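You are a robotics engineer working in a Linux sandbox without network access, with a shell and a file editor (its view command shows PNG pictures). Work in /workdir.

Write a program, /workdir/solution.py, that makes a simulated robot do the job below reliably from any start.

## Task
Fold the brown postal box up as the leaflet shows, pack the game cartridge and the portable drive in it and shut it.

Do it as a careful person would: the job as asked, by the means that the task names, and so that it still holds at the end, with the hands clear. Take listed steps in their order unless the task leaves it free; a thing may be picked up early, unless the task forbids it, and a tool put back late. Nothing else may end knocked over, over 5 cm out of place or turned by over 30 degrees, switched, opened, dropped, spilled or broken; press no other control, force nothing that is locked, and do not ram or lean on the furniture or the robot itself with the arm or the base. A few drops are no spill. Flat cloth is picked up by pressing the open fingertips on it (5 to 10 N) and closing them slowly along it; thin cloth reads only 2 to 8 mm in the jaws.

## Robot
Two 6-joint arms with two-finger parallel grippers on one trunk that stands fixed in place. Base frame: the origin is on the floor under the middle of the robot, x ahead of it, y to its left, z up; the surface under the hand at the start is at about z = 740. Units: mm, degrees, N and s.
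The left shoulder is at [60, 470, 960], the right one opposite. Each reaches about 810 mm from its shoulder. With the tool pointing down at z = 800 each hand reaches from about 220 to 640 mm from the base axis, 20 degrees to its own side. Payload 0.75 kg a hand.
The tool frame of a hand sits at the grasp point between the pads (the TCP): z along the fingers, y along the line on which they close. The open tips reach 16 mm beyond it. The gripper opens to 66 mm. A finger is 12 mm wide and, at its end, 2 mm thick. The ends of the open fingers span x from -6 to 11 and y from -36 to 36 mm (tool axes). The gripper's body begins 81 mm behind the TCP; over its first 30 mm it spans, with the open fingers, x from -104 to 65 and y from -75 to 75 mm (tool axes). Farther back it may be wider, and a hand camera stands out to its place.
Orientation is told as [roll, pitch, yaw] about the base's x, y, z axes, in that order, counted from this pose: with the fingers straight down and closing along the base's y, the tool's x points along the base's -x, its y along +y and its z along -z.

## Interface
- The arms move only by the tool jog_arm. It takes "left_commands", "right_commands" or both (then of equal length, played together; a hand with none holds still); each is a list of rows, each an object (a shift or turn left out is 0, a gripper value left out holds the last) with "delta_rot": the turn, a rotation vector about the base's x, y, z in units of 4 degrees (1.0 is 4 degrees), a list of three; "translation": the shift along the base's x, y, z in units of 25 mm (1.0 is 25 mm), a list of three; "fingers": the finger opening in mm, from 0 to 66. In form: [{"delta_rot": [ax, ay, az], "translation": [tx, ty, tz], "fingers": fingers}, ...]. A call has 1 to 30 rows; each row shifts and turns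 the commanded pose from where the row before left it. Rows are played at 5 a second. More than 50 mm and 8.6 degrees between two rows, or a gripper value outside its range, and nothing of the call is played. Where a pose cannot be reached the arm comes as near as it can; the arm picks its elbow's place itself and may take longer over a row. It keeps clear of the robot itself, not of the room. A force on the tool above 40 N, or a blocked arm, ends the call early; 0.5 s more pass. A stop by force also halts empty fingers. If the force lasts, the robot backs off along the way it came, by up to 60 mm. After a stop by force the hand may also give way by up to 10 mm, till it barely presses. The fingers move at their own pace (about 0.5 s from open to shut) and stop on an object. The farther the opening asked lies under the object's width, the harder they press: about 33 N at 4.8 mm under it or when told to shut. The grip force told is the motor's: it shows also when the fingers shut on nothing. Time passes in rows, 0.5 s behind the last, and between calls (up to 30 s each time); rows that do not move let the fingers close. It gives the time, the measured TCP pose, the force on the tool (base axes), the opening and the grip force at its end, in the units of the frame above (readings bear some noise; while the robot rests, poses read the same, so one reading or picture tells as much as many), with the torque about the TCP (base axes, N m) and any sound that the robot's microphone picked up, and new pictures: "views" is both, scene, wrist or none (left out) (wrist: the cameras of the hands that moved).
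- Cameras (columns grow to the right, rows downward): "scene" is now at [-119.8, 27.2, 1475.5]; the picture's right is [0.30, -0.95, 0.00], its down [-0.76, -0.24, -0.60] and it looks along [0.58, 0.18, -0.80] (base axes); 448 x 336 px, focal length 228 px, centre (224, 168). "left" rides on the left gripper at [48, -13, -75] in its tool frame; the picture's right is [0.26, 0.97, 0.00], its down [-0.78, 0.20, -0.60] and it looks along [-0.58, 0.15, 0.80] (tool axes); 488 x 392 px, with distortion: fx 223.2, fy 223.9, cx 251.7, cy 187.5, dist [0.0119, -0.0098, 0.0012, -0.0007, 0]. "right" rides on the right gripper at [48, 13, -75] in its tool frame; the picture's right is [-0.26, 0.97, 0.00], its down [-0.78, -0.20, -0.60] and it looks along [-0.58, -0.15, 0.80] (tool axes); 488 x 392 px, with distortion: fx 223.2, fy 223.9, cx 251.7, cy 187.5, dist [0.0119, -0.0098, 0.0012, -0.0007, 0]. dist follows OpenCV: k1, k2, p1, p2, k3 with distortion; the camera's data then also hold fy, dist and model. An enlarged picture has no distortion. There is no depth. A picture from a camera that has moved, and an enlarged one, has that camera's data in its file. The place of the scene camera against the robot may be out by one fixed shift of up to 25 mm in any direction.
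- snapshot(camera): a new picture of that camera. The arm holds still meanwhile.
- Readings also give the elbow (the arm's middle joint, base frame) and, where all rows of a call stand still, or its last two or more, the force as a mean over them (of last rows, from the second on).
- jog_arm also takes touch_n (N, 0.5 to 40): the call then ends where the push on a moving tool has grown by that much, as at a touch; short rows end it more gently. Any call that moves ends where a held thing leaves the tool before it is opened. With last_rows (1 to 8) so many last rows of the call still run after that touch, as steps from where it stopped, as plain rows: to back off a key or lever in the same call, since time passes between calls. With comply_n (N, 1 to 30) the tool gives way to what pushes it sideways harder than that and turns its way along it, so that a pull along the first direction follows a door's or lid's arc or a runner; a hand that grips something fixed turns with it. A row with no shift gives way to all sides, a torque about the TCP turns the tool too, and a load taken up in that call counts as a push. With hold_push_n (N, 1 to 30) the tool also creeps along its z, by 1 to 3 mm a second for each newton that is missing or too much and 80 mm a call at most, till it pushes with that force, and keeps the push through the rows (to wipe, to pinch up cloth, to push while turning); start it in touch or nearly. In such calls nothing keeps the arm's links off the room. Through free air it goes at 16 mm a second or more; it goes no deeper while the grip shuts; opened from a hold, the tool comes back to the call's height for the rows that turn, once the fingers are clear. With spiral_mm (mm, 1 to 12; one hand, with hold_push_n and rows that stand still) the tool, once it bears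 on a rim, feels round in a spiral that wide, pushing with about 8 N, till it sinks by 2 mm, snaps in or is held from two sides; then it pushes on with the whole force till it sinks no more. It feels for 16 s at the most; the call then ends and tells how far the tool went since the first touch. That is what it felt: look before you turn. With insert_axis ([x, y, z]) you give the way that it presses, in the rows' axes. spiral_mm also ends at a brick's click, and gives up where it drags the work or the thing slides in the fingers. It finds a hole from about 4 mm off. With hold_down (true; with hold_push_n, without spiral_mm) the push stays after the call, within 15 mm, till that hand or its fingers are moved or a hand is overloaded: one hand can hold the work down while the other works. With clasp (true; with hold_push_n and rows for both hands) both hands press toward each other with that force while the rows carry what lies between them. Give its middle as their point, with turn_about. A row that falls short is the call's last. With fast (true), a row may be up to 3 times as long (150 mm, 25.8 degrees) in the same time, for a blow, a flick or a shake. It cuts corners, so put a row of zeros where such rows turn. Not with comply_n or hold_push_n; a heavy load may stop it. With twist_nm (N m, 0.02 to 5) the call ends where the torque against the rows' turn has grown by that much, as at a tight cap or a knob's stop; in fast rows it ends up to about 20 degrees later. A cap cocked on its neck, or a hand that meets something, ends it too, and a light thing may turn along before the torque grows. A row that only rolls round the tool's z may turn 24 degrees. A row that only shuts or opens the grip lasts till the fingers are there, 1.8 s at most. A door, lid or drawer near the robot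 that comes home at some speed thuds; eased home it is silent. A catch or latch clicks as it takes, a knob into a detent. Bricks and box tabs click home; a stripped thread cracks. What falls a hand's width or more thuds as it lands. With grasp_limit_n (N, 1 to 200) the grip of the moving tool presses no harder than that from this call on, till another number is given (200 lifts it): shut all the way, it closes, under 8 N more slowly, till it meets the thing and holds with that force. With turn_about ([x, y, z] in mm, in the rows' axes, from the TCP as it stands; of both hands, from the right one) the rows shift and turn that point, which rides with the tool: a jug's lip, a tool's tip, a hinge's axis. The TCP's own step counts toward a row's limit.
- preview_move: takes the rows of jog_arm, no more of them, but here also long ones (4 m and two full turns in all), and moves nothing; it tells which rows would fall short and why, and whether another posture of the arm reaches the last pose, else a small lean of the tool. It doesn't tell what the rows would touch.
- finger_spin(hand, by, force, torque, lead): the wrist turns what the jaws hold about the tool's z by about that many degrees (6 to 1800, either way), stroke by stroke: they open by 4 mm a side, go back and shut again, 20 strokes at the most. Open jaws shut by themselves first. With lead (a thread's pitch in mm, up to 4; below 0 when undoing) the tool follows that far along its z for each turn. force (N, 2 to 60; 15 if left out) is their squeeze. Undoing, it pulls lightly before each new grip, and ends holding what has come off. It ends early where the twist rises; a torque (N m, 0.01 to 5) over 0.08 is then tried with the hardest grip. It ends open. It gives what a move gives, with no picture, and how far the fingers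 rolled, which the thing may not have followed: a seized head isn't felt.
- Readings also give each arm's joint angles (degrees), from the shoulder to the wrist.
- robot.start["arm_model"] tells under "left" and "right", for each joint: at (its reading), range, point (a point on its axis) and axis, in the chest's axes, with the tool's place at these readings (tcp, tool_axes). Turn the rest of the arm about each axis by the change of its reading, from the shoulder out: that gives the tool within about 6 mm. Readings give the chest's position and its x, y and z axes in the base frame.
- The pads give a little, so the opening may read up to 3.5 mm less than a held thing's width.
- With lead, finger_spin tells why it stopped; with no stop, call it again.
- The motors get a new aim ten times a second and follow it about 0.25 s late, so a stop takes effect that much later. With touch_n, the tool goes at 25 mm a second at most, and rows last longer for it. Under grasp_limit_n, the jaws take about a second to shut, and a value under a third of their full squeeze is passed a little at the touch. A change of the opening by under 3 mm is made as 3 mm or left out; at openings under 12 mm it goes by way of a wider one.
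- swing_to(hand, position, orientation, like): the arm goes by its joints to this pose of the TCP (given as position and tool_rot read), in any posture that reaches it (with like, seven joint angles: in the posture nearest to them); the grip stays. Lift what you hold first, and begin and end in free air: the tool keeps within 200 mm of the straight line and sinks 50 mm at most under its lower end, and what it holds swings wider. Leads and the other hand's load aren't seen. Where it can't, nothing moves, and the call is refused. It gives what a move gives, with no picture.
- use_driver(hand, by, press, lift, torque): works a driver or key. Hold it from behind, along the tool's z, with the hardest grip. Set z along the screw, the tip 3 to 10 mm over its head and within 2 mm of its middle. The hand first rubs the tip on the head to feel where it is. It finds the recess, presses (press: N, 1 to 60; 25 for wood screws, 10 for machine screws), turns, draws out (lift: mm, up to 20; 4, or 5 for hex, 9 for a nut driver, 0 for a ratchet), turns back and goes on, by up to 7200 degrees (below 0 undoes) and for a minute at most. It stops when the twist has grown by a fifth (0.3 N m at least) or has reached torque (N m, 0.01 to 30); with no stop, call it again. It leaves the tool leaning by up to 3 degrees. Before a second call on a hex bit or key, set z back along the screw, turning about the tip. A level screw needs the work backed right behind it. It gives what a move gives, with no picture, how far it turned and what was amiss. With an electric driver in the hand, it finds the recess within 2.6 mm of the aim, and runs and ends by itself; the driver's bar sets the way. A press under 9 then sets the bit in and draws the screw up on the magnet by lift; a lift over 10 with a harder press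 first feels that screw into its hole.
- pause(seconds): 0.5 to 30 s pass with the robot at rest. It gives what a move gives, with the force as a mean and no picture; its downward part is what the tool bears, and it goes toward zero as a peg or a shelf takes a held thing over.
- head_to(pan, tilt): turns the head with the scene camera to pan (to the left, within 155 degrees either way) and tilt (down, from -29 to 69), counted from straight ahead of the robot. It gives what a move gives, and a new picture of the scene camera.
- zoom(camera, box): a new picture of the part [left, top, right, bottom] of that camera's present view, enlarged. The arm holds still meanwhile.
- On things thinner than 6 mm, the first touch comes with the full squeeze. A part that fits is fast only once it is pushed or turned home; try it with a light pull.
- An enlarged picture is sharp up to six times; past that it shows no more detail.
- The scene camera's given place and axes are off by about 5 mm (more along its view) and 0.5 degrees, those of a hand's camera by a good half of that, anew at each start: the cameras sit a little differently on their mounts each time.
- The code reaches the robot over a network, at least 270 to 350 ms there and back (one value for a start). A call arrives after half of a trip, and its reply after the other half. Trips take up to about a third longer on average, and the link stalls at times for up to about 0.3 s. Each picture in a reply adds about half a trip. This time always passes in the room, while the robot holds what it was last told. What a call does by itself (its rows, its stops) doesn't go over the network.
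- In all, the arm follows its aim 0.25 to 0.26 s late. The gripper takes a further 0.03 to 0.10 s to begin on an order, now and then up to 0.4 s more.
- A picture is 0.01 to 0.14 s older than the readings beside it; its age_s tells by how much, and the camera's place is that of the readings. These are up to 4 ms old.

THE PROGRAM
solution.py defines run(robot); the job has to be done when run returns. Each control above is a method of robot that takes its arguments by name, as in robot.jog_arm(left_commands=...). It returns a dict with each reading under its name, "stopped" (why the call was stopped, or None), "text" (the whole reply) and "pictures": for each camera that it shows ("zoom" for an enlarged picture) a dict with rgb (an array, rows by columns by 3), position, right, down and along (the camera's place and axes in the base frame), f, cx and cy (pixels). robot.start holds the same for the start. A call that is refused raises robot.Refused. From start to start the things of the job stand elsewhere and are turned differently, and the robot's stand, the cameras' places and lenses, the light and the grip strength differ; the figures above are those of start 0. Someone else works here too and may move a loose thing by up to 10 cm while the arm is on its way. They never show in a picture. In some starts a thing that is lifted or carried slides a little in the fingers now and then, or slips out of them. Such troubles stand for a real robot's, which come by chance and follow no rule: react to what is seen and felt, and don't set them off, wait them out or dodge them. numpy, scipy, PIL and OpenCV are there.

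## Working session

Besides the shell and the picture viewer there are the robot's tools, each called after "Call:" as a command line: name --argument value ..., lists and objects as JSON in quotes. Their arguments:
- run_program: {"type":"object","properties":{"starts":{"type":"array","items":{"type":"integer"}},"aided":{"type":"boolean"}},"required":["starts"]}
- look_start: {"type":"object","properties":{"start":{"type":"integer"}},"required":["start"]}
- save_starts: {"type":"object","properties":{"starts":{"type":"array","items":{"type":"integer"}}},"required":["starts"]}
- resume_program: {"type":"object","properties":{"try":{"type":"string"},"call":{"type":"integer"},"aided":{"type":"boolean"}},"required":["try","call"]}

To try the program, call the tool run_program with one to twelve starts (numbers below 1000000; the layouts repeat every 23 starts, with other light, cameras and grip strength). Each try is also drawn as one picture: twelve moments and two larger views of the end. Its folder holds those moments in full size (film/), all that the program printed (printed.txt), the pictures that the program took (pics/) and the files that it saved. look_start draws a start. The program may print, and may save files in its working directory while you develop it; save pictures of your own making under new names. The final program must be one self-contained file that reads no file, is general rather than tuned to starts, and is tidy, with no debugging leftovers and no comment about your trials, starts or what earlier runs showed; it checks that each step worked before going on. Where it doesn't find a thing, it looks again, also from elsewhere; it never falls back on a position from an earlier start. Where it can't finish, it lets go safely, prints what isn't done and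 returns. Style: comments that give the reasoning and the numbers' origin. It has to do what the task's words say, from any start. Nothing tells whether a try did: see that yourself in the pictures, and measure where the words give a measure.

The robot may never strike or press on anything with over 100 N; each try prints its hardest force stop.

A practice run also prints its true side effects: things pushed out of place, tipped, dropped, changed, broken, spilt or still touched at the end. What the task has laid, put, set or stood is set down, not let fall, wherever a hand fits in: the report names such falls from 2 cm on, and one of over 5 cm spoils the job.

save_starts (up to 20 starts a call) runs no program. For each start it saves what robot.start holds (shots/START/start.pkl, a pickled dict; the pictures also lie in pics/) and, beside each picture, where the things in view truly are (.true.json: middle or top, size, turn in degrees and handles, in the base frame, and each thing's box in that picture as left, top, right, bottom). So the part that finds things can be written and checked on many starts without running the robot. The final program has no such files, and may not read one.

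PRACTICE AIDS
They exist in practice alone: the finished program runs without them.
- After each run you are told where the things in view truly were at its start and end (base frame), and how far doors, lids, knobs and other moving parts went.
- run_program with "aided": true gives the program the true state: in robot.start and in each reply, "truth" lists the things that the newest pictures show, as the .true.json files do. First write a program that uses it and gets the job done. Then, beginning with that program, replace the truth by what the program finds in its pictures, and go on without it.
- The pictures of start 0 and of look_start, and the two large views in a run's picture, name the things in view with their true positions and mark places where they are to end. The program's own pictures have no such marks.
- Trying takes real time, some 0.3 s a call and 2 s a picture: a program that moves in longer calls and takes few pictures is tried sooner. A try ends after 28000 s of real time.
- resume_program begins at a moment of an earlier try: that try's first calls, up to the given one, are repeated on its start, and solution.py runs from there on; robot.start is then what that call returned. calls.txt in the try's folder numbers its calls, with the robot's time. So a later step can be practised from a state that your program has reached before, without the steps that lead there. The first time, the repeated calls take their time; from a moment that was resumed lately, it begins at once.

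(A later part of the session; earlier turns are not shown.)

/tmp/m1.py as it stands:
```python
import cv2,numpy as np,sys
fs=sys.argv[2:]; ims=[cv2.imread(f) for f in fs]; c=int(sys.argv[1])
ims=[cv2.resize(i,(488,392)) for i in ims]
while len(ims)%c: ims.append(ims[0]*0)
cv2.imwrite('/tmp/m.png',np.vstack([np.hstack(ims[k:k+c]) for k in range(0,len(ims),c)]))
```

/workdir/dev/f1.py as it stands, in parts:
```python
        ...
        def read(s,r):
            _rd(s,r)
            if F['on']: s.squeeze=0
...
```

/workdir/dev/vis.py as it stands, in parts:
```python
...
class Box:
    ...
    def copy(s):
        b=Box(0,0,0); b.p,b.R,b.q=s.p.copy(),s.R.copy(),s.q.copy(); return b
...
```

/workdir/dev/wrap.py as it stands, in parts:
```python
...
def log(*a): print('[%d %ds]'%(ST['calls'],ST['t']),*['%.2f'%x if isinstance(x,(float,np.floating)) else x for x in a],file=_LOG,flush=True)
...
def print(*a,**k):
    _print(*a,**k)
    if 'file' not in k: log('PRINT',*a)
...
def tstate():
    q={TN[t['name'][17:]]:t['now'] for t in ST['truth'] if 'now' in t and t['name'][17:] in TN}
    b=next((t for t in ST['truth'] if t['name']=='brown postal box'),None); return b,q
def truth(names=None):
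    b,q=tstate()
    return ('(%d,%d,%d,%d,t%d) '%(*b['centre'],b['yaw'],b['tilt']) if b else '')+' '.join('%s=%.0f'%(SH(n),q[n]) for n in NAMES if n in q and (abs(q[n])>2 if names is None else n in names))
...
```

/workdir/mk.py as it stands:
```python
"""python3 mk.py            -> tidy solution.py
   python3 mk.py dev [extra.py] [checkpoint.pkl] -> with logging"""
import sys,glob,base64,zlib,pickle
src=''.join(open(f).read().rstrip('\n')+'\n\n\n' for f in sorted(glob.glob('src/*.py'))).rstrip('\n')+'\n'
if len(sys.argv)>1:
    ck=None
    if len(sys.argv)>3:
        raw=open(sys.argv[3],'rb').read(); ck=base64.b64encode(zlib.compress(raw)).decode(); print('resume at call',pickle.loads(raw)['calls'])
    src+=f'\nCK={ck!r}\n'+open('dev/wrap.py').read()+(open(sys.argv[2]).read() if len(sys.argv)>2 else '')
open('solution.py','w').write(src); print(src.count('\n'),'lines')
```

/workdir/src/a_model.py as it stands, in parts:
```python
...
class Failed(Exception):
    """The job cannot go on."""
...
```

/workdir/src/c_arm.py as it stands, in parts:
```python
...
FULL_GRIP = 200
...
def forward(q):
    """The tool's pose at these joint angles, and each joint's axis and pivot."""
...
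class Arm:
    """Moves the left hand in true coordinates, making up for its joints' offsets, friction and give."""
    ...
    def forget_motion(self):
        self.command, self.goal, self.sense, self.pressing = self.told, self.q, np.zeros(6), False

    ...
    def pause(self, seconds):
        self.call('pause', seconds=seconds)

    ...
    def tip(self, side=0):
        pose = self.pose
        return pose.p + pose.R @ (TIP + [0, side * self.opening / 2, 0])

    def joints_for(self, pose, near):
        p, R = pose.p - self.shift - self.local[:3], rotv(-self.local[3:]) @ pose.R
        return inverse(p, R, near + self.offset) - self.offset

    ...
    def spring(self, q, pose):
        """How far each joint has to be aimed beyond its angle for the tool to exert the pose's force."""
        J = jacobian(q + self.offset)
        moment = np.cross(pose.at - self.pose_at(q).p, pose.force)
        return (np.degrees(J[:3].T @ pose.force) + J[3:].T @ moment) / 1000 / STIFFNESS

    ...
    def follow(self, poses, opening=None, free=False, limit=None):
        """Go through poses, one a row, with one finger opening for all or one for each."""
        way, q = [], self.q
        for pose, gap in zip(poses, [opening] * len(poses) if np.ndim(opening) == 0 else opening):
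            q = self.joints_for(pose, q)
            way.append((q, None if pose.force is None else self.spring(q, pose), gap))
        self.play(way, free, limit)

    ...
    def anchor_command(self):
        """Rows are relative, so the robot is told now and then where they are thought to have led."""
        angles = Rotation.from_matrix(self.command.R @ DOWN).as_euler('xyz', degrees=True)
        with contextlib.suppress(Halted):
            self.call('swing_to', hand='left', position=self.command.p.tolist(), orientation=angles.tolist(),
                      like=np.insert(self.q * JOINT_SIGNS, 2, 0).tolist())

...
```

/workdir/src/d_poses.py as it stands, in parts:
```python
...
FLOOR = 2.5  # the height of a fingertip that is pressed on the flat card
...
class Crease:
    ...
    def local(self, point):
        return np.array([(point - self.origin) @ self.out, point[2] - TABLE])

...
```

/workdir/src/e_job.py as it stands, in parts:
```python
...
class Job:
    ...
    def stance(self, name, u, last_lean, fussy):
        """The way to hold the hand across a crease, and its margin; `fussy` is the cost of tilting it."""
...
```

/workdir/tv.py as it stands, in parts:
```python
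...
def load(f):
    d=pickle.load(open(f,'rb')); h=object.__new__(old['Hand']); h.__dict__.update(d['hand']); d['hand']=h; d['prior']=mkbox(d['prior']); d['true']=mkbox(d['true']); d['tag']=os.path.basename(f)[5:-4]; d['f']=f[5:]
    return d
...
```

View /tmp/m.png

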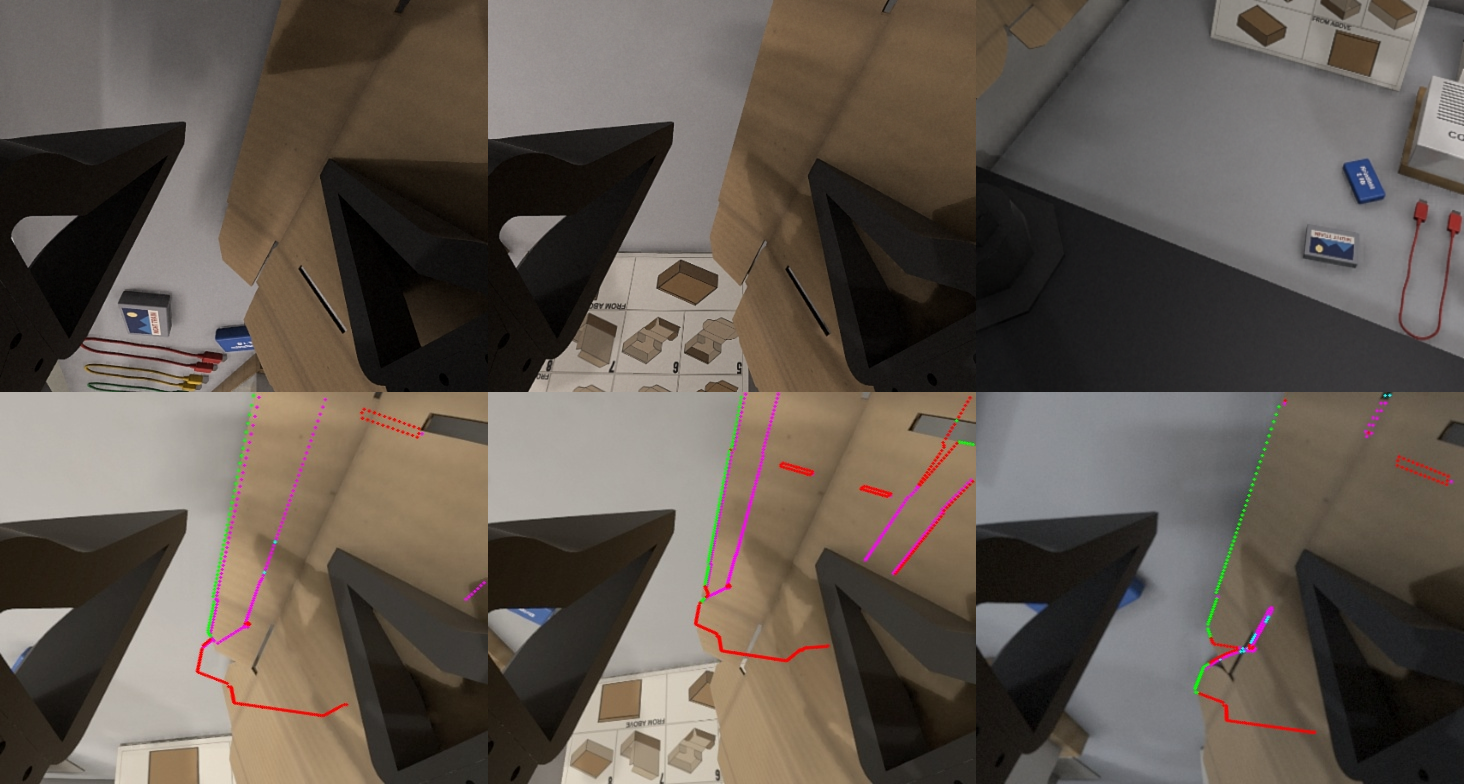

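```bash
cd /workdir; cat > dev/x1.py <<'EOF'
MODE='A1'
def setup(robot):
    def exp(s):
        arm=s.arm; r=arm.robot; arm.read(robot.start); arm.forget_motion()
        def st(tag):
            x=r.snapshot(camera='scene'); log(tag,'F',x.get('left_ft_force'),'g',arm.opening,arm.squeeze,'tip',cr.local(arm.tip(-cr.flip)),truth())
        cr=s.stance('side-',-6,45,1)[0]; u=cr.local(arm.tip(-cr.flip))[0]; log('flip',cr.flip,cr.tilt,'u',u); st('begin')
        # reconstruct the command of the last row
        pose=cr.pose(u,FLOOR,45,arm.opening,19,1.5,0); q=arm.joints_for(pose,arm.q)
        arm.command=forward(arm.q+arm.bias+arm.spring(q,pose))[0]; arm.pressing=True
        arm.local[2]+=FLOOR-cr.local(arm.tip(-cr.flip))[1]
        g=arm.opening
        if MODE=='A1':
            arm.follow([cr.pose(u,z,45,g) for z in (4,8,14,20)]); st('lifted closed')
            arm.follow([cr.pose(u,20,45,66)]*3,66,limit=FULL_GRIP); st('opened')
            arm.follow([cr.pose(u,z,l,66) for z,l in zip(np.linspace(20,40,8),np.linspace(45,0,8))]); st('upright')
        for lean,press in ((0,8),(0,16),(-8,16)):
            if tstate()[0]['tilt']<5: break
            arm.follow([cr.pose(u,z,0,66) for z in (30,22,15,9,5)]+[cr.pose(u,FLOOR,l,66,p) for l,p in ((0,3),(0,press/2),(lean/2,press),(lean,press),(lean,press))]); st('down %d %d'%(lean,press))
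            arm.follow([cr.pose(u,z,0,66) for z in (4,10,20,30,40)]); st('up')
        raise Failed('end')
    Job.fold_sides=exp; Job.back_off=lambda s:None; Arm.travel=lambda *a:None
EOF
python3 mk.py dev dev/x1.py runs/081_start13/ck_fold_sides.pkl; grep -E "see|END" runs/080_start2/log.txt | sed -n 8,22p | cut -c1-200
```

```text
resume at call 14
1950 lines
[55 117s]   see drag/pull a=0.80 (355,373,-108) err(-5,8,0.1) side-=90 | off: fe-+20 | T (360,365,742,-108,t0) side-=90 0.9s
[60 124s]   see prise/approach a=0.80 (356,374,-108) err(-4,9,0.0)  | off: fe-+20 | T (360,365,742,-108,t0)  0.1s
[69 143s]   see raise_panel/prise a=0.87 (365,378,-112) err(-3,8,0.8) side+=21 | off: fe-+20 | T (368,370,741,-113,t0) side+=20 1.5s
[77 160s]   see raise_panel/fold_over a=0.98 (367,380,-112) err(-3,8,0.7) side+=44 | off: fe-+20 | T (370,372,741,-113,t0) side+=42 1.9s
[87 188s]   see raise_panel/fold_over a=0.25 (361,366,-111) err(5,21,-3.1) side+=80 fe+=-12 be+=-11 | off: side+-10 be++19 fe++18 fe-+20 | T (356,345,852,-108,t65) side+=90 fe+=-30 be+=-30 3.1s
[92 196s]   see fold_over/search a=0.19 (381,430,-107) err(17,-3,-3.7) side+=93 fe+=-12 be+=-12 | off: be++18 fe++18 fe-+20 | T (364,433,969,-103,t65) side+=90 fe+=-30 be+=-30 3.5s
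[96 204s]   see fold_over/search a=0.00 (367,380,-112) err(-13,-143,-27.3) side+=87 fe+=-12 be+=-12 | off: be++18 fe++18 fe-+20 | T (380,523,1100,-85,t65) side+=90 fe+=-30 be+=-30 6.4s
[96 204s]   see fold_over/search a=0.00 (369,337,-62) err(-11,-186,22.7) side+=87 fe+=-12 be+=-12 | off: be++18 fe++18 fe-+20 | T (380,523,1100,-85,t65) side+=90 fe+=-30 be+=-30 5.6s
[96 204s]   see fold_over/search a=0.00 (398,408,-162) err(18,-115,-77.3) side+=87 fe+=-12 be+=-12 | off: be++18 fe++18 fe-+20 | T (380,523,1100,-85,t65) side+=90 fe+=-30 be+=-30 5.0s
[96 204s]   see fold_over/search a=0.00 (402,312,-12) err(22,-211,72.7) side+=87 fe+=-12 be+=-12 | off: be++18 fe++18 fe-+20 | T (380,523,1100,-85,t65) side+=90 fe+=-30 be+=-30 4.6s
[96 204s]   see fold_over/search a=0.00 (440,403,148) err(60,-120,-127.3) side+=87 fe+=-12 be+=-12 | off: be++18 fe++18 fe-+20 | T (380,523,1100,-85,t65) side+=90 fe+=-30 be+=-30 3.6s
[100 229s]   see fold_over/search a=0.03 (359,420,-70) err(-4,-12,32.9) side+=91 fe+=-12 be+=-12 | off: be++18 fe++18 fe-+20 | T (363,432,988,-103,t65) side+=90 fe+=-30 be+=-30 8.3s
[104 238s]   see fold_over/search a=0.00 (369,337,-62) err(-13,-185,22.7) side+=87 fe+=-12 be+=-12 | off: be++18 fe++18 fe-+20 | T (382,522,1101,-85,t65) side+=90 fe+=-30 be+=-30 5.2s
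[104 238s]   see fold_over/search a=0.00 (402,312,-12) err(20,-210,72.7) side+=87 fe+=-12 be+=-12 | off: be++18 fe++18 fe-+20 | T (382,522,1101,-85,t65) side+=90 fe+=-30 be+=-30 5.8s
[104 238s]   see fold_over/search a=0.00 (367,380,-112) err(-15,-142,-27.3) side+=87 fe+=-12 be+=-12 | off: be++18 fe++18 fe-+20 | T (382,522,1101,-85,t65) side+=90 fe+=-30 be+=-30 5.9s
```

Call:
resume_program --try "081_start13" --call 26 --aided true

```text
start 13: the program ran to its end; ended at 61 s after 9 calls; force stops 0; side effects: none; picture: runs/082_start13/film.png
truly, at the start (base frame, mm): brown postal box middle [458.0, 323.0, 741.0], turned 7.0 degrees; game cartridge middle [312.0, 24.0, 748.0], turned 101.0 degrees; brown postal box inside top [458.0, 325.0, 743.0], turned 7.0 degrees; portable drive middle [453.0, 4.0, 748.0], turned -144.0 degrees; video lead middle [310.0, -130.0, 743.0]; brown postal box left back ear middle [338.0, 397.0, 741.0], turned to 0.0 degrees (shut 90.0, open 0.0); brown postal box left side middle [348.0, 310.0, 741.0], turned to -0.0 degrees (shut 90.0, open 0.0); video plug middle [430.0, -102.0, 745.0], turned -90.0 degrees; brown postal box back wall middle [447.0, 411.0, 741.0], turned to -0.0 degrees (shut 90.0, open 0.0); brown postal box left lid wing middle [338.0, 484.0, 741.0], turned to 0.0 degrees (shut 90.0, open 0.0); brown postal box left front ear middle [359.0, 220.0, 741.0], turned to -0.0 degrees (shut 90.0, open 0.0); brown postal box lid middle [437.0, 493.0, 741.0], turned to -0.0 degrees (shut 90.0, open 0.0); video plug middle [430.0, -158.0, 745.0], turned -90.0 degrees; brown postal box front wall middle [469.0, 236.0, 741.0], turned to -0.0 degrees (shut 90.0, open 0.0); brown postal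 box inner wall middle [476.0, 182.0, 741.0], turned to 0.0 degrees (shut 90.0, open 0.0); brown postal box wall top middle [472.0, 208.0, 741.0], turned to -0.0 degrees (shut 90.0, open 0.0)
truly, at the end (base frame, mm): brown postal box middle [463.0, 322.0, 741.0], turned 6.0 degrees; game cartridge middle [312.0, 24.0, 748.0], turned 101.0 degrees; brown postal box inside top [463.0, 324.0, 743.0], turned 6.0 degrees; portable drive middle [453.0, 4.0, 748.0], turned -144.0 degrees; brown postal box left side middle [355.0, 310.0, 751.0], turned to 24.1 degrees (shut 90.0, open 0.0); brown postal box left front ear middle [366.0, 220.0, 751.0], turned to 0.0 degrees (shut 90.0, open 0.0); brown postal box left back ear middle [346.0, 397.0, 751.0], turned to 0.1 degrees (shut 90.0, open 0.0); brown postal box front wall middle [473.0, 234.0, 742.0], turned to 0.2 degrees (shut 90.0, open 0.0); brown postal box back wall middle [453.0, 410.0, 742.0], turned to 0.0 degrees (shut 90.0, open 0.0); brown postal box wall top middle [476.0, 207.0, 742.0], turned to 0.0 degrees (shut 90.0, open 0.0); brown postal box inner wall middle [479.0, 180.0, 742.0], turned to 0.0 degrees (shut 90.0, open 0.0); brown postal box left lid wing middle [345.0, 484.0, 742.0], turned to 0.0 degrees (shut 90.0, open 0.0); brown postal box lid middle [444.0, 492.0, 742.0], turned to -0.0 degrees (shut 90.0, open 0.0); brown postal box right side middle [573.0, 334.0, 742.0], turned to 0.0 degrees (shut 90.0, open 0.0); brown postal box right front ear middle [583.0, 245.0, 742.0], turned to 0.0 degrees (shut 90.0, open 0.0); brown postal box right back ear middle [563.0, 421.0, 742.0], turned to 0.0 degrees (shut 90.0, open 0.0)
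truly, parts that move: brown postal box left back ear turns from 90 (shut) to 0 (open) degrees: 0 at the start, 0 to 0.1 on the way, 0.1 at the end; brown postal box left side turns from 90 (shut) to 0 (open) degrees: -0 at the start, -0 to 48.6 on the way, 24.1 at the end; brown postal box back wall turns from 90 (shut) to 0 (open) degrees: -0 at the start, -0 to 0.2 on the way, 0 at the end; brown postal box left lid wing turns from 90 (shut) to 0 (open) degrees: 0 at the start, 0 to 0 on the way, 0 at the end; brown postal box left front ear turns from 90 (shut) to 0 (open) degrees: -0 at the start, -0 to -0 on the way, 0 at the end; brown postal box lid turns from 90 (shut) to 0 (open) degrees: -0 at the start, -0.1 to -0 on the way, -0 at the end; brown postal box front wall turns from 90 (shut) to 0 (open) degrees: -0 at the start, -0 to 0.2 on the way, 0.2 at the end; brown postal box inner wall turns from 90 (shut) to 0 (open) degrees: 0 at the start, 0 to 0 on the way, 0 at the end
Done: find the box
Stopped: end. Not done: fold up the sides; turn in the ears; raise the front wall; roll it over and lock its tabs; fold the wings and the flap; raise the back wall; pack the cartridge and the drive; shut the lid
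```

```bash
cd /workdir; cat runs/082*/log.txt | cut -c1-220; for s in 8 11; do echo "=== $s"; sed -n '/STEP pack/,$p' runs/081_start$s/log.txt | cut -c1-200; done
```

```text
[0 0s] PRINT Done: find the box
[14 0s] STEP fold_sides
[14 0s] flip -1 0 u -2.52
[15 0s] begin F None g 46.80 10.90 tip [-2.5  3.3] (458,319,741,4,t0) side-=49
[16 54s] TEXT stopped in row 3 (left hand): the held thing left the tool; the commanded pose is now the measured one run/timed/exp/follow
[18 55s] lifted closed F None g 0.00 17.10 tip [11.2 47.5] (463,322,741,6,t0) side-=24
[20 57s] opened F None g 65.90 0.10 tip [-6.7 31.1] (463,322,741,6,t0) side-=24
[22 59s] upright F None g 65.90 0.10 tip [-4.7 51.7] (463,322,741,6,t0) side-=24
[22 59s] PRINT Stopped: end. Not done: fold up the sides; turn in the ears; raise the front wall; roll it over and lock its tabs; fold the wings and the flap; raise the back wall; pack the cartridge and the drive; shut t
[23 59s] END (463,322,741,6,t0) side-=24 (312.0, 24.0, 748.0, 101.0, 0) (453.0, 4.0, 748.0, -144.0, 0) wall 51
=== 8
[329 767s] STEP pack
[334 775s]   item game cartridge 330 None T (253.0, 44.0, 748.0, -129.0, 0)
[338 781s]   item game cartridge 200 None T (253.0, 44.0, 748.0, -129.0, 0)
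[342 785s]   item game cartridge 200 None T (253.0, 44.0, 748.0, -129.0, 0)
[346 790s]   item game cartridge 200 None T (253.0, 44.0, 748.0, -129.0, 0)
[350 795s]   item game cartridge 200 None T (253.0, 44.0, 748.0, -129.0, 0)
[354 800s]   item game cartridge 200 None T (253.0, 44.0, 748.0, -129.0, 0)
[358 805s]   item game cartridge 200 None T (253.0, 44.0, 748.0, -129.0, 0)
[358 805s] PRINT Stopped: the game cartridge is not to be seen. Not done: pack the cartridge and the drive; shut the lid
[365 814s] END (417,268,741,-4,t0) be-=91 be+=90 back=41 wing-=93 wing+=90 flap=55 (253.0, 44.0, 748.0, -129.0, 0) (388.0, 60.0, 748.0, -163.0, 0) wall 1043
=== 11
[383 875s] STEP pack
[387 882s]   item game cartridge 330 [274.7  30.5 126.9] T (282.0, 25.0, 748.0, -53.0, 0)
[389 883s]   item portable drive 330 [486.   18.   18.4] T (500.0, 13.0, 748.0, 18.0, 0)
[393 890s]   item game cartridge 130 None T (282.0, 25.0, 748.0, -53.0, 0)
[397 896s]   item game cartridge 330 [274.7  30.5 126.9] T (282.0, 25.0, 748.0, -53.0, 0)
[401 903s]   item game cartridge 130 None T (282.0, 25.0, 748.0, -53.0, 0)
[405 909s]   item game cartridge 330 [274.4  30.5 126. ] T (282.0, 25.0, 748.0, -53.0, 0)
[409 915s]   item game cartridge 130 None T (282.0, 25.0, 748.0, -53.0, 0)
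[413 922s]   item game cartridge 330 [274.7  30.5 126.9] T (282.0, 25.0, 748.0, -53.0, 0)
[417 928s]   item game cartridge 130 None T (282.0, 25.0, 748.0, -53.0, 0)
[421 934s]   item game cartridge 330 [274.7  30.5 126.9] T (282.0, 25.0, 748.0, -53.0, 0)
[425 941s]   item game cartridge 130 None T (282.0, 25.0, 748.0, -53.0, 0)
[429 947s]   item game cartridge 330 [274.7  30.5 126.9] T (282.0, 25.0, 748.0, -53.0, 0)
[433 954s]   item game cartridge 130 None T (282.0, 25.0, 748.0, -53.0, 0)
[437 960s]   item game cartridge 330 [274.7  30.5 126.9] T (282.0, 25.0, 748.0, -53.0, 0)
[441 966s]   item game cartridge 130 None T (282.0, 25.0, 748.0, -53.0, 0)
[445 973s]   item game cartridge 330 [274.7  30.5 126.9] T (282.0, 25.0, 748.0, -53.0, 0)
[449 979s]   item game cartridge 130 None T (282.0, 25.0, 748.0, -53.0, 0)
[453 986s]   item game cartridge 330 [274.7  30.5 126.9] T (282.0, 25.0, 748.0, -53.0, 0)
[457 992s]   item game cartridge 130 None T (282.0, 25.0, 748.0, -53.0, 0)
[461 999s]   item game cartridge 330 [274.7  30.5 126.9] T (282.0, 25.0, 748.0, -53.0, 0)
[465 1005s]   item game cartridge 130 None T (282.0, 25.0, 748.0, -53.0, 0)
[469 1011s]   item game cartridge 330 [274.7  30.5 126.9] T (282.0, 25.0, 748.0, -53.0, 0)
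[473 1018s]   item game cartridge 130 None T (282.0, 25.0, 748.0, -53.0, 0)
[477 1024s]   item game cartridge 330 [274.8  30.4 127.6] T (282.0, 25.0, 748.0, -53.0, 0)
[481 1030s]   item game cartridge 130 None T (282.0, 25.0, 748.0, -53.0, 0)
[485 1037s]   item game cartridge 330 [274.7  30.5 126.9] T (282.0, 25.0, 748.0, -53.0, 0)
[485 1037s] PRINT Stopped: could not pack the game cartridge. Not done: pack the cartridge and the drive; shut the lid
[490 1042s] END (419,263,741,-4,t0) be-=90 be+=90 back=42 wing-=93 wing+=92 flap=56 (282.0, 25.0, 748.0, -53.0, 0) (500.0, 13.0, 748.0, 18.0, 0) wall 1215
```

```bash
cd /workdir; cat > dev/x1.py <<'EOF'
def setup(robot):
    def exp(s):
        arm=s.arm; r=arm.robot; arm.read(robot.start) if 'left_position' in robot.start else arm.pause(.5); arm.forget_motion()
        def st(tag):
            x=r.snapshot(camera='scene'); log(tag,'g',arm.opening,arm.squeeze,'tip',cr.local(arm.tip(-cr.flip)),truth())
        cr=s.stance('side-',-6,45,1)[0]; u=cr.local(arm.tip(-cr.flip))[0]; log('flip',cr.flip,cr.tilt,'u',u); st('begin')
        arm.anchor_command()
        for lean,press in ((0,6),(0,14),(-8,16),(-3,24)):
            if tstate()[0]['tilt']<5: break
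            arm.follow([cr.pose(u,z,0,66) for z in (30,22,15,9,5)]+[cr.pose(u,FLOOR,l,66,p) for l,p in ((0,3),(0,press/2),(lean/2,press),(lean,press),(lean,press))]); st('down %d %d'%(lean,press))
            arm.follow([cr.pose(u,z,0,66) for z in (4,10,20,30,40)]); st('up')
        if tstate()[0]['tilt']>5:
            arm.follow([cr.pose(u,20,0,66)]*4,0); st('closed'); arm.follow([cr.pose(u,20,0,66)]*4,66); st('opened')
        raise Failed('end')
    Job.fold_sides=exp; Job.back_off=lambda s:None; Arm.travel=lambda *a:None
EOF
python3 mk.py dev dev/x1.py runs/081_start13/ck_fold_sides.pkl; sed -n '/^class Item\|^Item\|^CARTRIDGE\|^def find_item/,$p' src/b_vision.py | tail -90; cat tv2.py; ls runs/081_start8/i*.pkl runs/081_start11/i39*.pkl
```

```text
resume at call 14
1943 lines
Item = collections.namedtuple('Item', 'name length width blue aside')
CARTRIDGE = Item('game cartridge', 86, 54, (67, 27), 7.5)
DRIVE = Item('portable drive', 80, 50, (81, 51), 0)


def find_item(view, item, near, reach, step, top=TABLE + ITEM_HEIGHT):
    """The place (x, y, yaw of the long side) of an item within `reach` of a point, or None."""
    def disc(size):
        return cv2.getStructuringElement(cv2.MORPH_ELLIPSE, (int(size / step) | 1,) * 2)

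    def patches(mask):
        """Closing bridges the lettering; opening removes leads."""
        mask = cv2.morphologyEx(mask.astype(np.uint8), cv2.MORPH_CLOSE, disc(12))
        return cv2.morphologyEx(mask, cv2.MORPH_OPEN, disc(7))

    blueness = (-view.tint).clip(0.2, 0.85) * (view.grey > 12)
    blue, _, places = view.from_above(blueness.astype(np.float32), near, reach + 50, step, top)
    # Where the two lie close together, the drive's deeper blue (0.9 against 0.55) tells them apart.
    deep = patches(blue > 0.72)
    masks = patches(blue > 0.36), deep if item is DRIVE else patches((blue > 0.36) > cv2.dilate(deep, disc(9)))
    best = (4, None)
    for contour in (c for mask in masks for c in cv2.findContours(mask, cv2.RETR_EXTERNAL, cv2.CHAIN_APPROX_NONE)[0]):
        middle, (long, short), yaw = cv2.minAreaRect(contour)
        if long < short:
            long, short, yaw = short, long, yaw + 90
        size = (np.array([long, short]) + 1) * step
        place = places[0, 0] + np.r_[middle, 0] * step
        misfit = norm(np.log(size / item.blue) / 0.09)
        if misfit < best[0] and norm(place[:2] - near[:2]) < reach:
            along, across = rotv(UP * yaw).T[:2]
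            line = place + np.outer(np.linspace(-25, 25, 21), along)
            # The strip is redder than the bare case opposite, and the picture is lighter beside it.
            mean = lambda image, by: view.sample(image, view.project(line + by * across)).mean()
            strip = [mean(view.tint, side * (size[1] / 2 + 3)) + np.log(mean(view.grey, side * (size[1] / 2 - 4)) + 1) / 2
                     for side in (1, -1)]
            place += across * item.aside * np.sign(strip[0] - strip[1])
            best = (misfit, np.array([place[0], place[1], yaw]))
    return best[1]


def find_mount(picture, opening):
    """The hand camera's place and axes in the tool frame, from where it shows the fingers' edges."""
    view = View(picture)
    along = unit([-0.5768, 0.1527, 0.8025])  # the mount as specified
    right = unit(np.array([0.2558, 0.9667, 0]) - along * (along[:2] @ [0.2558, 0.9667]))
    view.p, view.R = np.array([48.2, -12.77, -74.5]), np.c_[right, np.cross(along, right), along]
    view.anchor = view.p
    # Three edges of a finger, measured in pictures: from, to, the part that is used, and points on it.
    edges = [((8, -0.12, 16), (-1.53, -0.12, 16), (0.2, 0.8, 7)),
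             ((-1.53, -0.12, 16), (-23.89, 5.73, -50), (0.04, 0.85, 24)),
             ((8, 2.7, 16), (16.17, 15.51, -20), (0.04, 0.8, 20))]
    rows = []
    for side in (-1, 1):
        at = lambda point: (np.array(point) + [0, opening / 2, 0]) * [1, side, 1]
        for a, b, part in edges:
            rows += [(at(a) + t * (at(b) - at(a)), unit(at(b) - at(a)), at((2, 8, -5))) for t in np.linspace(*part)]
    points, tangents, inside = np.swapaxes(rows, 0, 1)
    spread, x = np.array([2.5, 2.5, 2.5, 0.3, 0.3, 0.3]), np.zeros(6)
    for radius in (22, 14, 8, 4, 2.5, 2):
        uv = view.project(points)
        normals = unit((view.project(points + tangents) - uv)[:, ::-1] * [1, -1])
        normals *= np.sign(((uv - view.project(inside)) * normals).sum(1))[:, None]
        s = np.arange(-radius - 3, radius + 3.1, 0.5)
        profile = view.sample(view.grey, uv[:, None] + s[:, None] * normals[:, None])
        rise = gaussian_filter1d(profile, 1.6, axis=1, order=1) * (abs(s) <= radius + 0.5)
        k = rise.argmax(1).clip(1, len(s) - 2)
        a, b, c = (rise[np.arange(len(k)), k + step] for step in (-1, 0, 1))
        offset = s[k] + 0.25 * (a - c) / np.minimum(a - 2 * b + c, -1e-6)
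        for _ in range(5):
            miss = offset - ((view.project(points) - uv) * normals).sum(1)
            g = view.gradient(points, normals)
            J = -np.c_[g, np.radians(np.cross(points - view.p, g))]
            weight = 4 * ((b > 3) & (abs(offset) < radius)) / (1 + (miss / max(0.5, radius / 4)) ** 2)
            step = np.linalg.solve(J.T @ (J * weight[:, None]) + np.diag(spread ** -2.0),
                                   J.T @ (weight * miss) - x / spread ** 2)
            x += step
            view.correct(step)
    return view.p, view.R


import sys,glob,pickle,os,time
exec(''.join(open(f).read()+'\n' for f in sorted(glob.glob('src/*.py'))))
np.set_printoptions(suppress=True,precision=1,linewidth=200); cv2.setNumThreads(1)
def mkview(st):
    v=View(dict(rgb=st['rgb'],position=st['p'],right=st['R'][:,0],down=st['R'][:,1],along=st['R'][:,2],f=st['f'][0],fy=st['f'][1],cx=st['c'][0],cy=st['c'][1],dist=st['dist'])); v.hidden=st['hidden']; v.anchor=st['anchor']; return v
def mkbox(d):
    b=Box(0,0,0); b.__dict__.update(d); return b
def tile(ims,cols,out):
    h=max(i.shape[0] for i in ims); w=max(i.shape[1] for i in ims); M=np.zeros((h*-(-len(ims)//cols),w*cols,3),np.uint8)
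    for k,i in enumerate(ims): M[k//cols*h:k//cols*h+i.shape[0],k%cols*w:k%cols*w+i.shape[1]]=i
    cv2.imwrite(out,M[...,::-1])
runs/081_start11/i393_g.pkl
runs/081_start11/i397_g.pkl
runs/081_start8/i334_g.pkl
runs/081_start8/i338_g.pkl
runs/081_start8/i342_g.pkl
runs/081_start8/i346_g.pkl
runs/081_start8/i350_g.pkl
runs/081_start8/i354_g.pkl
runs/081_start8/i358_g.pkl
```

Call:
resume_program --try "081_start13" --call 27 --aided true

```text
start 13: the program ran to its end; ended at 63 s after 7 calls; force stops 0; side effects: none; picture: runs/083_start13/film.png
truly, at the start (base frame, mm): brown postal box middle [458.0, 323.0, 741.0], turned 7.0 degrees; game cartridge middle [312.0, 24.0, 748.0], turned 101.0 degrees; brown postal box inside top [458.0, 325.0, 743.0], turned 7.0 degrees; portable drive middle [453.0, 4.0, 748.0], turned -144.0 degrees; video lead middle [310.0, -130.0, 743.0]; brown postal box left back ear middle [338.0, 397.0, 741.0], turned to 0.0 degrees (shut 90.0, open 0.0); brown postal box left side middle [348.0, 310.0, 741.0], turned to -0.0 degrees (shut 90.0, open 0.0); video plug middle [430.0, -102.0, 745.0], turned -90.0 degrees; brown postal box back wall middle [447.0, 411.0, 741.0], turned to -0.0 degrees (shut 90.0, open 0.0); brown postal box left lid wing middle [338.0, 484.0, 741.0], turned to 0.0 degrees (shut 90.0, open 0.0); brown postal box left front ear middle [359.0, 220.0, 741.0], turned to -0.0 degrees (shut 90.0, open 0.0); brown postal box lid middle [437.0, 493.0, 741.0], turned to -0.0 degrees (shut 90.0, open 0.0); video plug middle [430.0, -158.0, 745.0], turned -90.0 degrees; brown postal box front wall middle [469.0, 236.0, 741.0], turned to -0.0 degrees (shut 90.0, open 0.0); brown postal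 box inner wall middle [476.0, 182.0, 741.0], turned to 0.0 degrees (shut 90.0, open 0.0); brown postal box wall top middle [472.0, 208.0, 741.0], turned to -0.0 degrees (shut 90.0, open 0.0)
truly, at the end (base frame, mm): brown postal box middle [468.0, 322.0, 742.0], turned 6.0 degrees; game cartridge middle [312.0, 24.0, 748.0], turned 101.0 degrees; brown postal box inside top [468.0, 323.0, 743.0], turned 6.0 degrees; portable drive middle [453.0, 4.0, 748.0], turned -144.0 degrees; brown postal box left side middle [360.0, 310.0, 749.0], turned to 18.9 degrees (shut 90.0, open 0.0); brown postal box left front ear middle [370.0, 220.0, 750.0], turned to 0.7 degrees (shut 90.0, open 0.0); brown postal box left back ear middle [350.0, 397.0, 749.0], turned to 0.1 degrees (shut 90.0, open 0.0); brown postal box front wall middle [478.0, 234.0, 742.0], turned to 0.0 degrees (shut 90.0, open 0.0); brown postal box back wall middle [459.0, 410.0, 742.0], turned to -0.0 degrees (shut 90.0, open 0.0); brown postal box wall top middle [481.0, 207.0, 742.0], turned to -0.0 degrees (shut 90.0, open 0.0); brown postal box left lid wing middle [350.0, 484.0, 742.0], turned to 1.4 degrees (shut 90.0, open 0.0); brown postal box inner wall middle [484.0, 180.0, 742.0], turned to -0.0 degrees (shut 90.0, open 0.0); brown postal box lid middle [450.0, 492.0, 742.0], turned to -0.0 degrees (shut 90.0, open 0.0); brown postal box right side middle [578.0, 334.0, 742.0], turned to -0.3 degrees (shut 90.0, open 0.0); brown postal box right front ear middle [588.0, 244.0, 742.0], turned to 0.0 degrees (shut 90.0, open 0.0); brown postal box lid flap middle [441.0, 570.0, 742.0], turned to 0.5 degrees (shut 90.0, open 0.0)
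truly, parts that move: brown postal box left back ear turns from 90 (shut) to 0 (open) degrees: 0 at the start, 0 to 0.1 on the way, 0.1 at the end; brown postal box left side turns from 90 (shut) to 0 (open) degrees: -0 at the start, -0 to 48.6 on the way, 18.9 at the end; brown postal box back wall turns from 90 (shut) to 0 (open) degrees: -0 at the start, -2.1 to 0.2 on the way, -0 at the end; brown postal box left lid wing turns from 90 (shut) to 0 (open) degrees: 0 at the start, 0 to 1.4 on the way, 1.4 at the end; brown postal box left front ear turns from 90 (shut) to 0 (open) degrees: -0 at the start, -0 to 0.7 on the way, 0.7 at the end; brown postal box lid turns from 90 (shut) to 0 (open) degrees: -0 at the start, -1 to 0.1 on the way, -0 at the end; brown postal box front wall turns from 90 (shut) to 0 (open) degrees: -0 at the start, -0 to 0.1 on the way, 0 at the end; brown postal box inner wall turns from 90 (shut) to 0 (open) degrees: 0 at the start, 0 to 0 on the way, -0 at the end
Done: find the box
Stopped: end. Not done: fold up the sides; turn in the ears; raise the front wall; roll it over and lock its tabs; fold the wings and the flap; raise the back wall; pack the cartridge and the drive; shut the lid
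```

```bash
cd /workdir; cat runs/083*/log.txt | cut -c1-200; python3 - <<'EOF'
import pickle,cv2,numpy as np,glob
fs=['runs/081_start8/i334_g.pkl','runs/081_start8/i342_g.pkl','runs/081_start8/i350_g.pkl','runs/081_start11/i393_g.pkl']
for k,f in enumerate(fs):
    d=pickle.load(open(f,'rb')); v=d['view']; im=v['rgb'].astype(np.uint8)
    print([ (k,getattr(x,'shape',None)) for k,x in v.items()])
    im=(255*(im/255)**0.7).astype(np.uint8).copy()
    m=[x for n,x in v.items() if getattr(x,'shape',None)==im.shape[:2]]
    if m:
        c,_=cv2.findContours((m[0]>0).astype(np.uint8),cv2.RETR_LIST,cv2.CHAIN_APPROX_SIMPLE); cv2.drawContours(im,c,-1,(255,0,0),1)
    cv2.imwrite('/tmp/c%d.png'%k,im[...,::-1])
EOF
python3 /tmp/m1.py 2 /tmp/c0.png /tmp/c1.png /tmp/c2.png /tmp/c3.png
```

```text
[0 0s] PRINT Done: find the box
[14 0s] STEP fold_sides
[14 0s] flip -1 0 u -4.01
[15 0s] begin g 65.90 0.10 tip [-4.  44.5] (418,314,858,6,t62) side-=24 back=-2
[18 59s] down 0 6 g 65.90 0.10 tip [-5.4  4.3] (470,321,742,6,t0) side-=17
[20 62s] up g 65.90 0.00 tip [-4.8 41.6] (468,322,742,6,t0) side-=19
[20 62s] PRINT Stopped: end. Not done: fold up the sides; turn in the ears; raise the front wall; roll it over and lock its tabs; fold the wings and the flap; raise the back wall; pack the cartridge a
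[21 62s] END (468,322,742,6,t0) side-=19 (312.0, 24.0, 748.0, 101.0, 0) (453.0, 4.0, 748.0, -144.0, 0) wall 17
[('rgb', (336, 448, 3)), ('p', (3,)), ('anchor', (3,)), ('R', (3, 3)), ('f', (2,)), ('c', (2,)), ('dist', (5,)), ('size', (2,)), ('hidden', (336, 448))]
[('rgb', (392, 488, 3)), ('p', (3,)), ('anchor', (3,)), ('R', (3, 3)), ('f', (2,)), ('c', (2,)), ('dist', (5,)), ('size', (2,)), ('hidden', (392, 488))]
[('rgb', (392, 488, 3)), ('p', (3,)), ('anchor', (3,)), ('R', (3, 3)), ('f', (2,)), ('c', (2,)), ('dist', (5,)), ('size', (2,)), ('hidden', (392, 488))]
[('rgb', (392, 488, 3)), ('p', (3,)), ('anchor', (3,)), ('R', (3, 3)), ('f', (2,)), ('c', (2,)), ('dist', (5,)), ('size', (2,)), ('hidden', (392, 488))]
```

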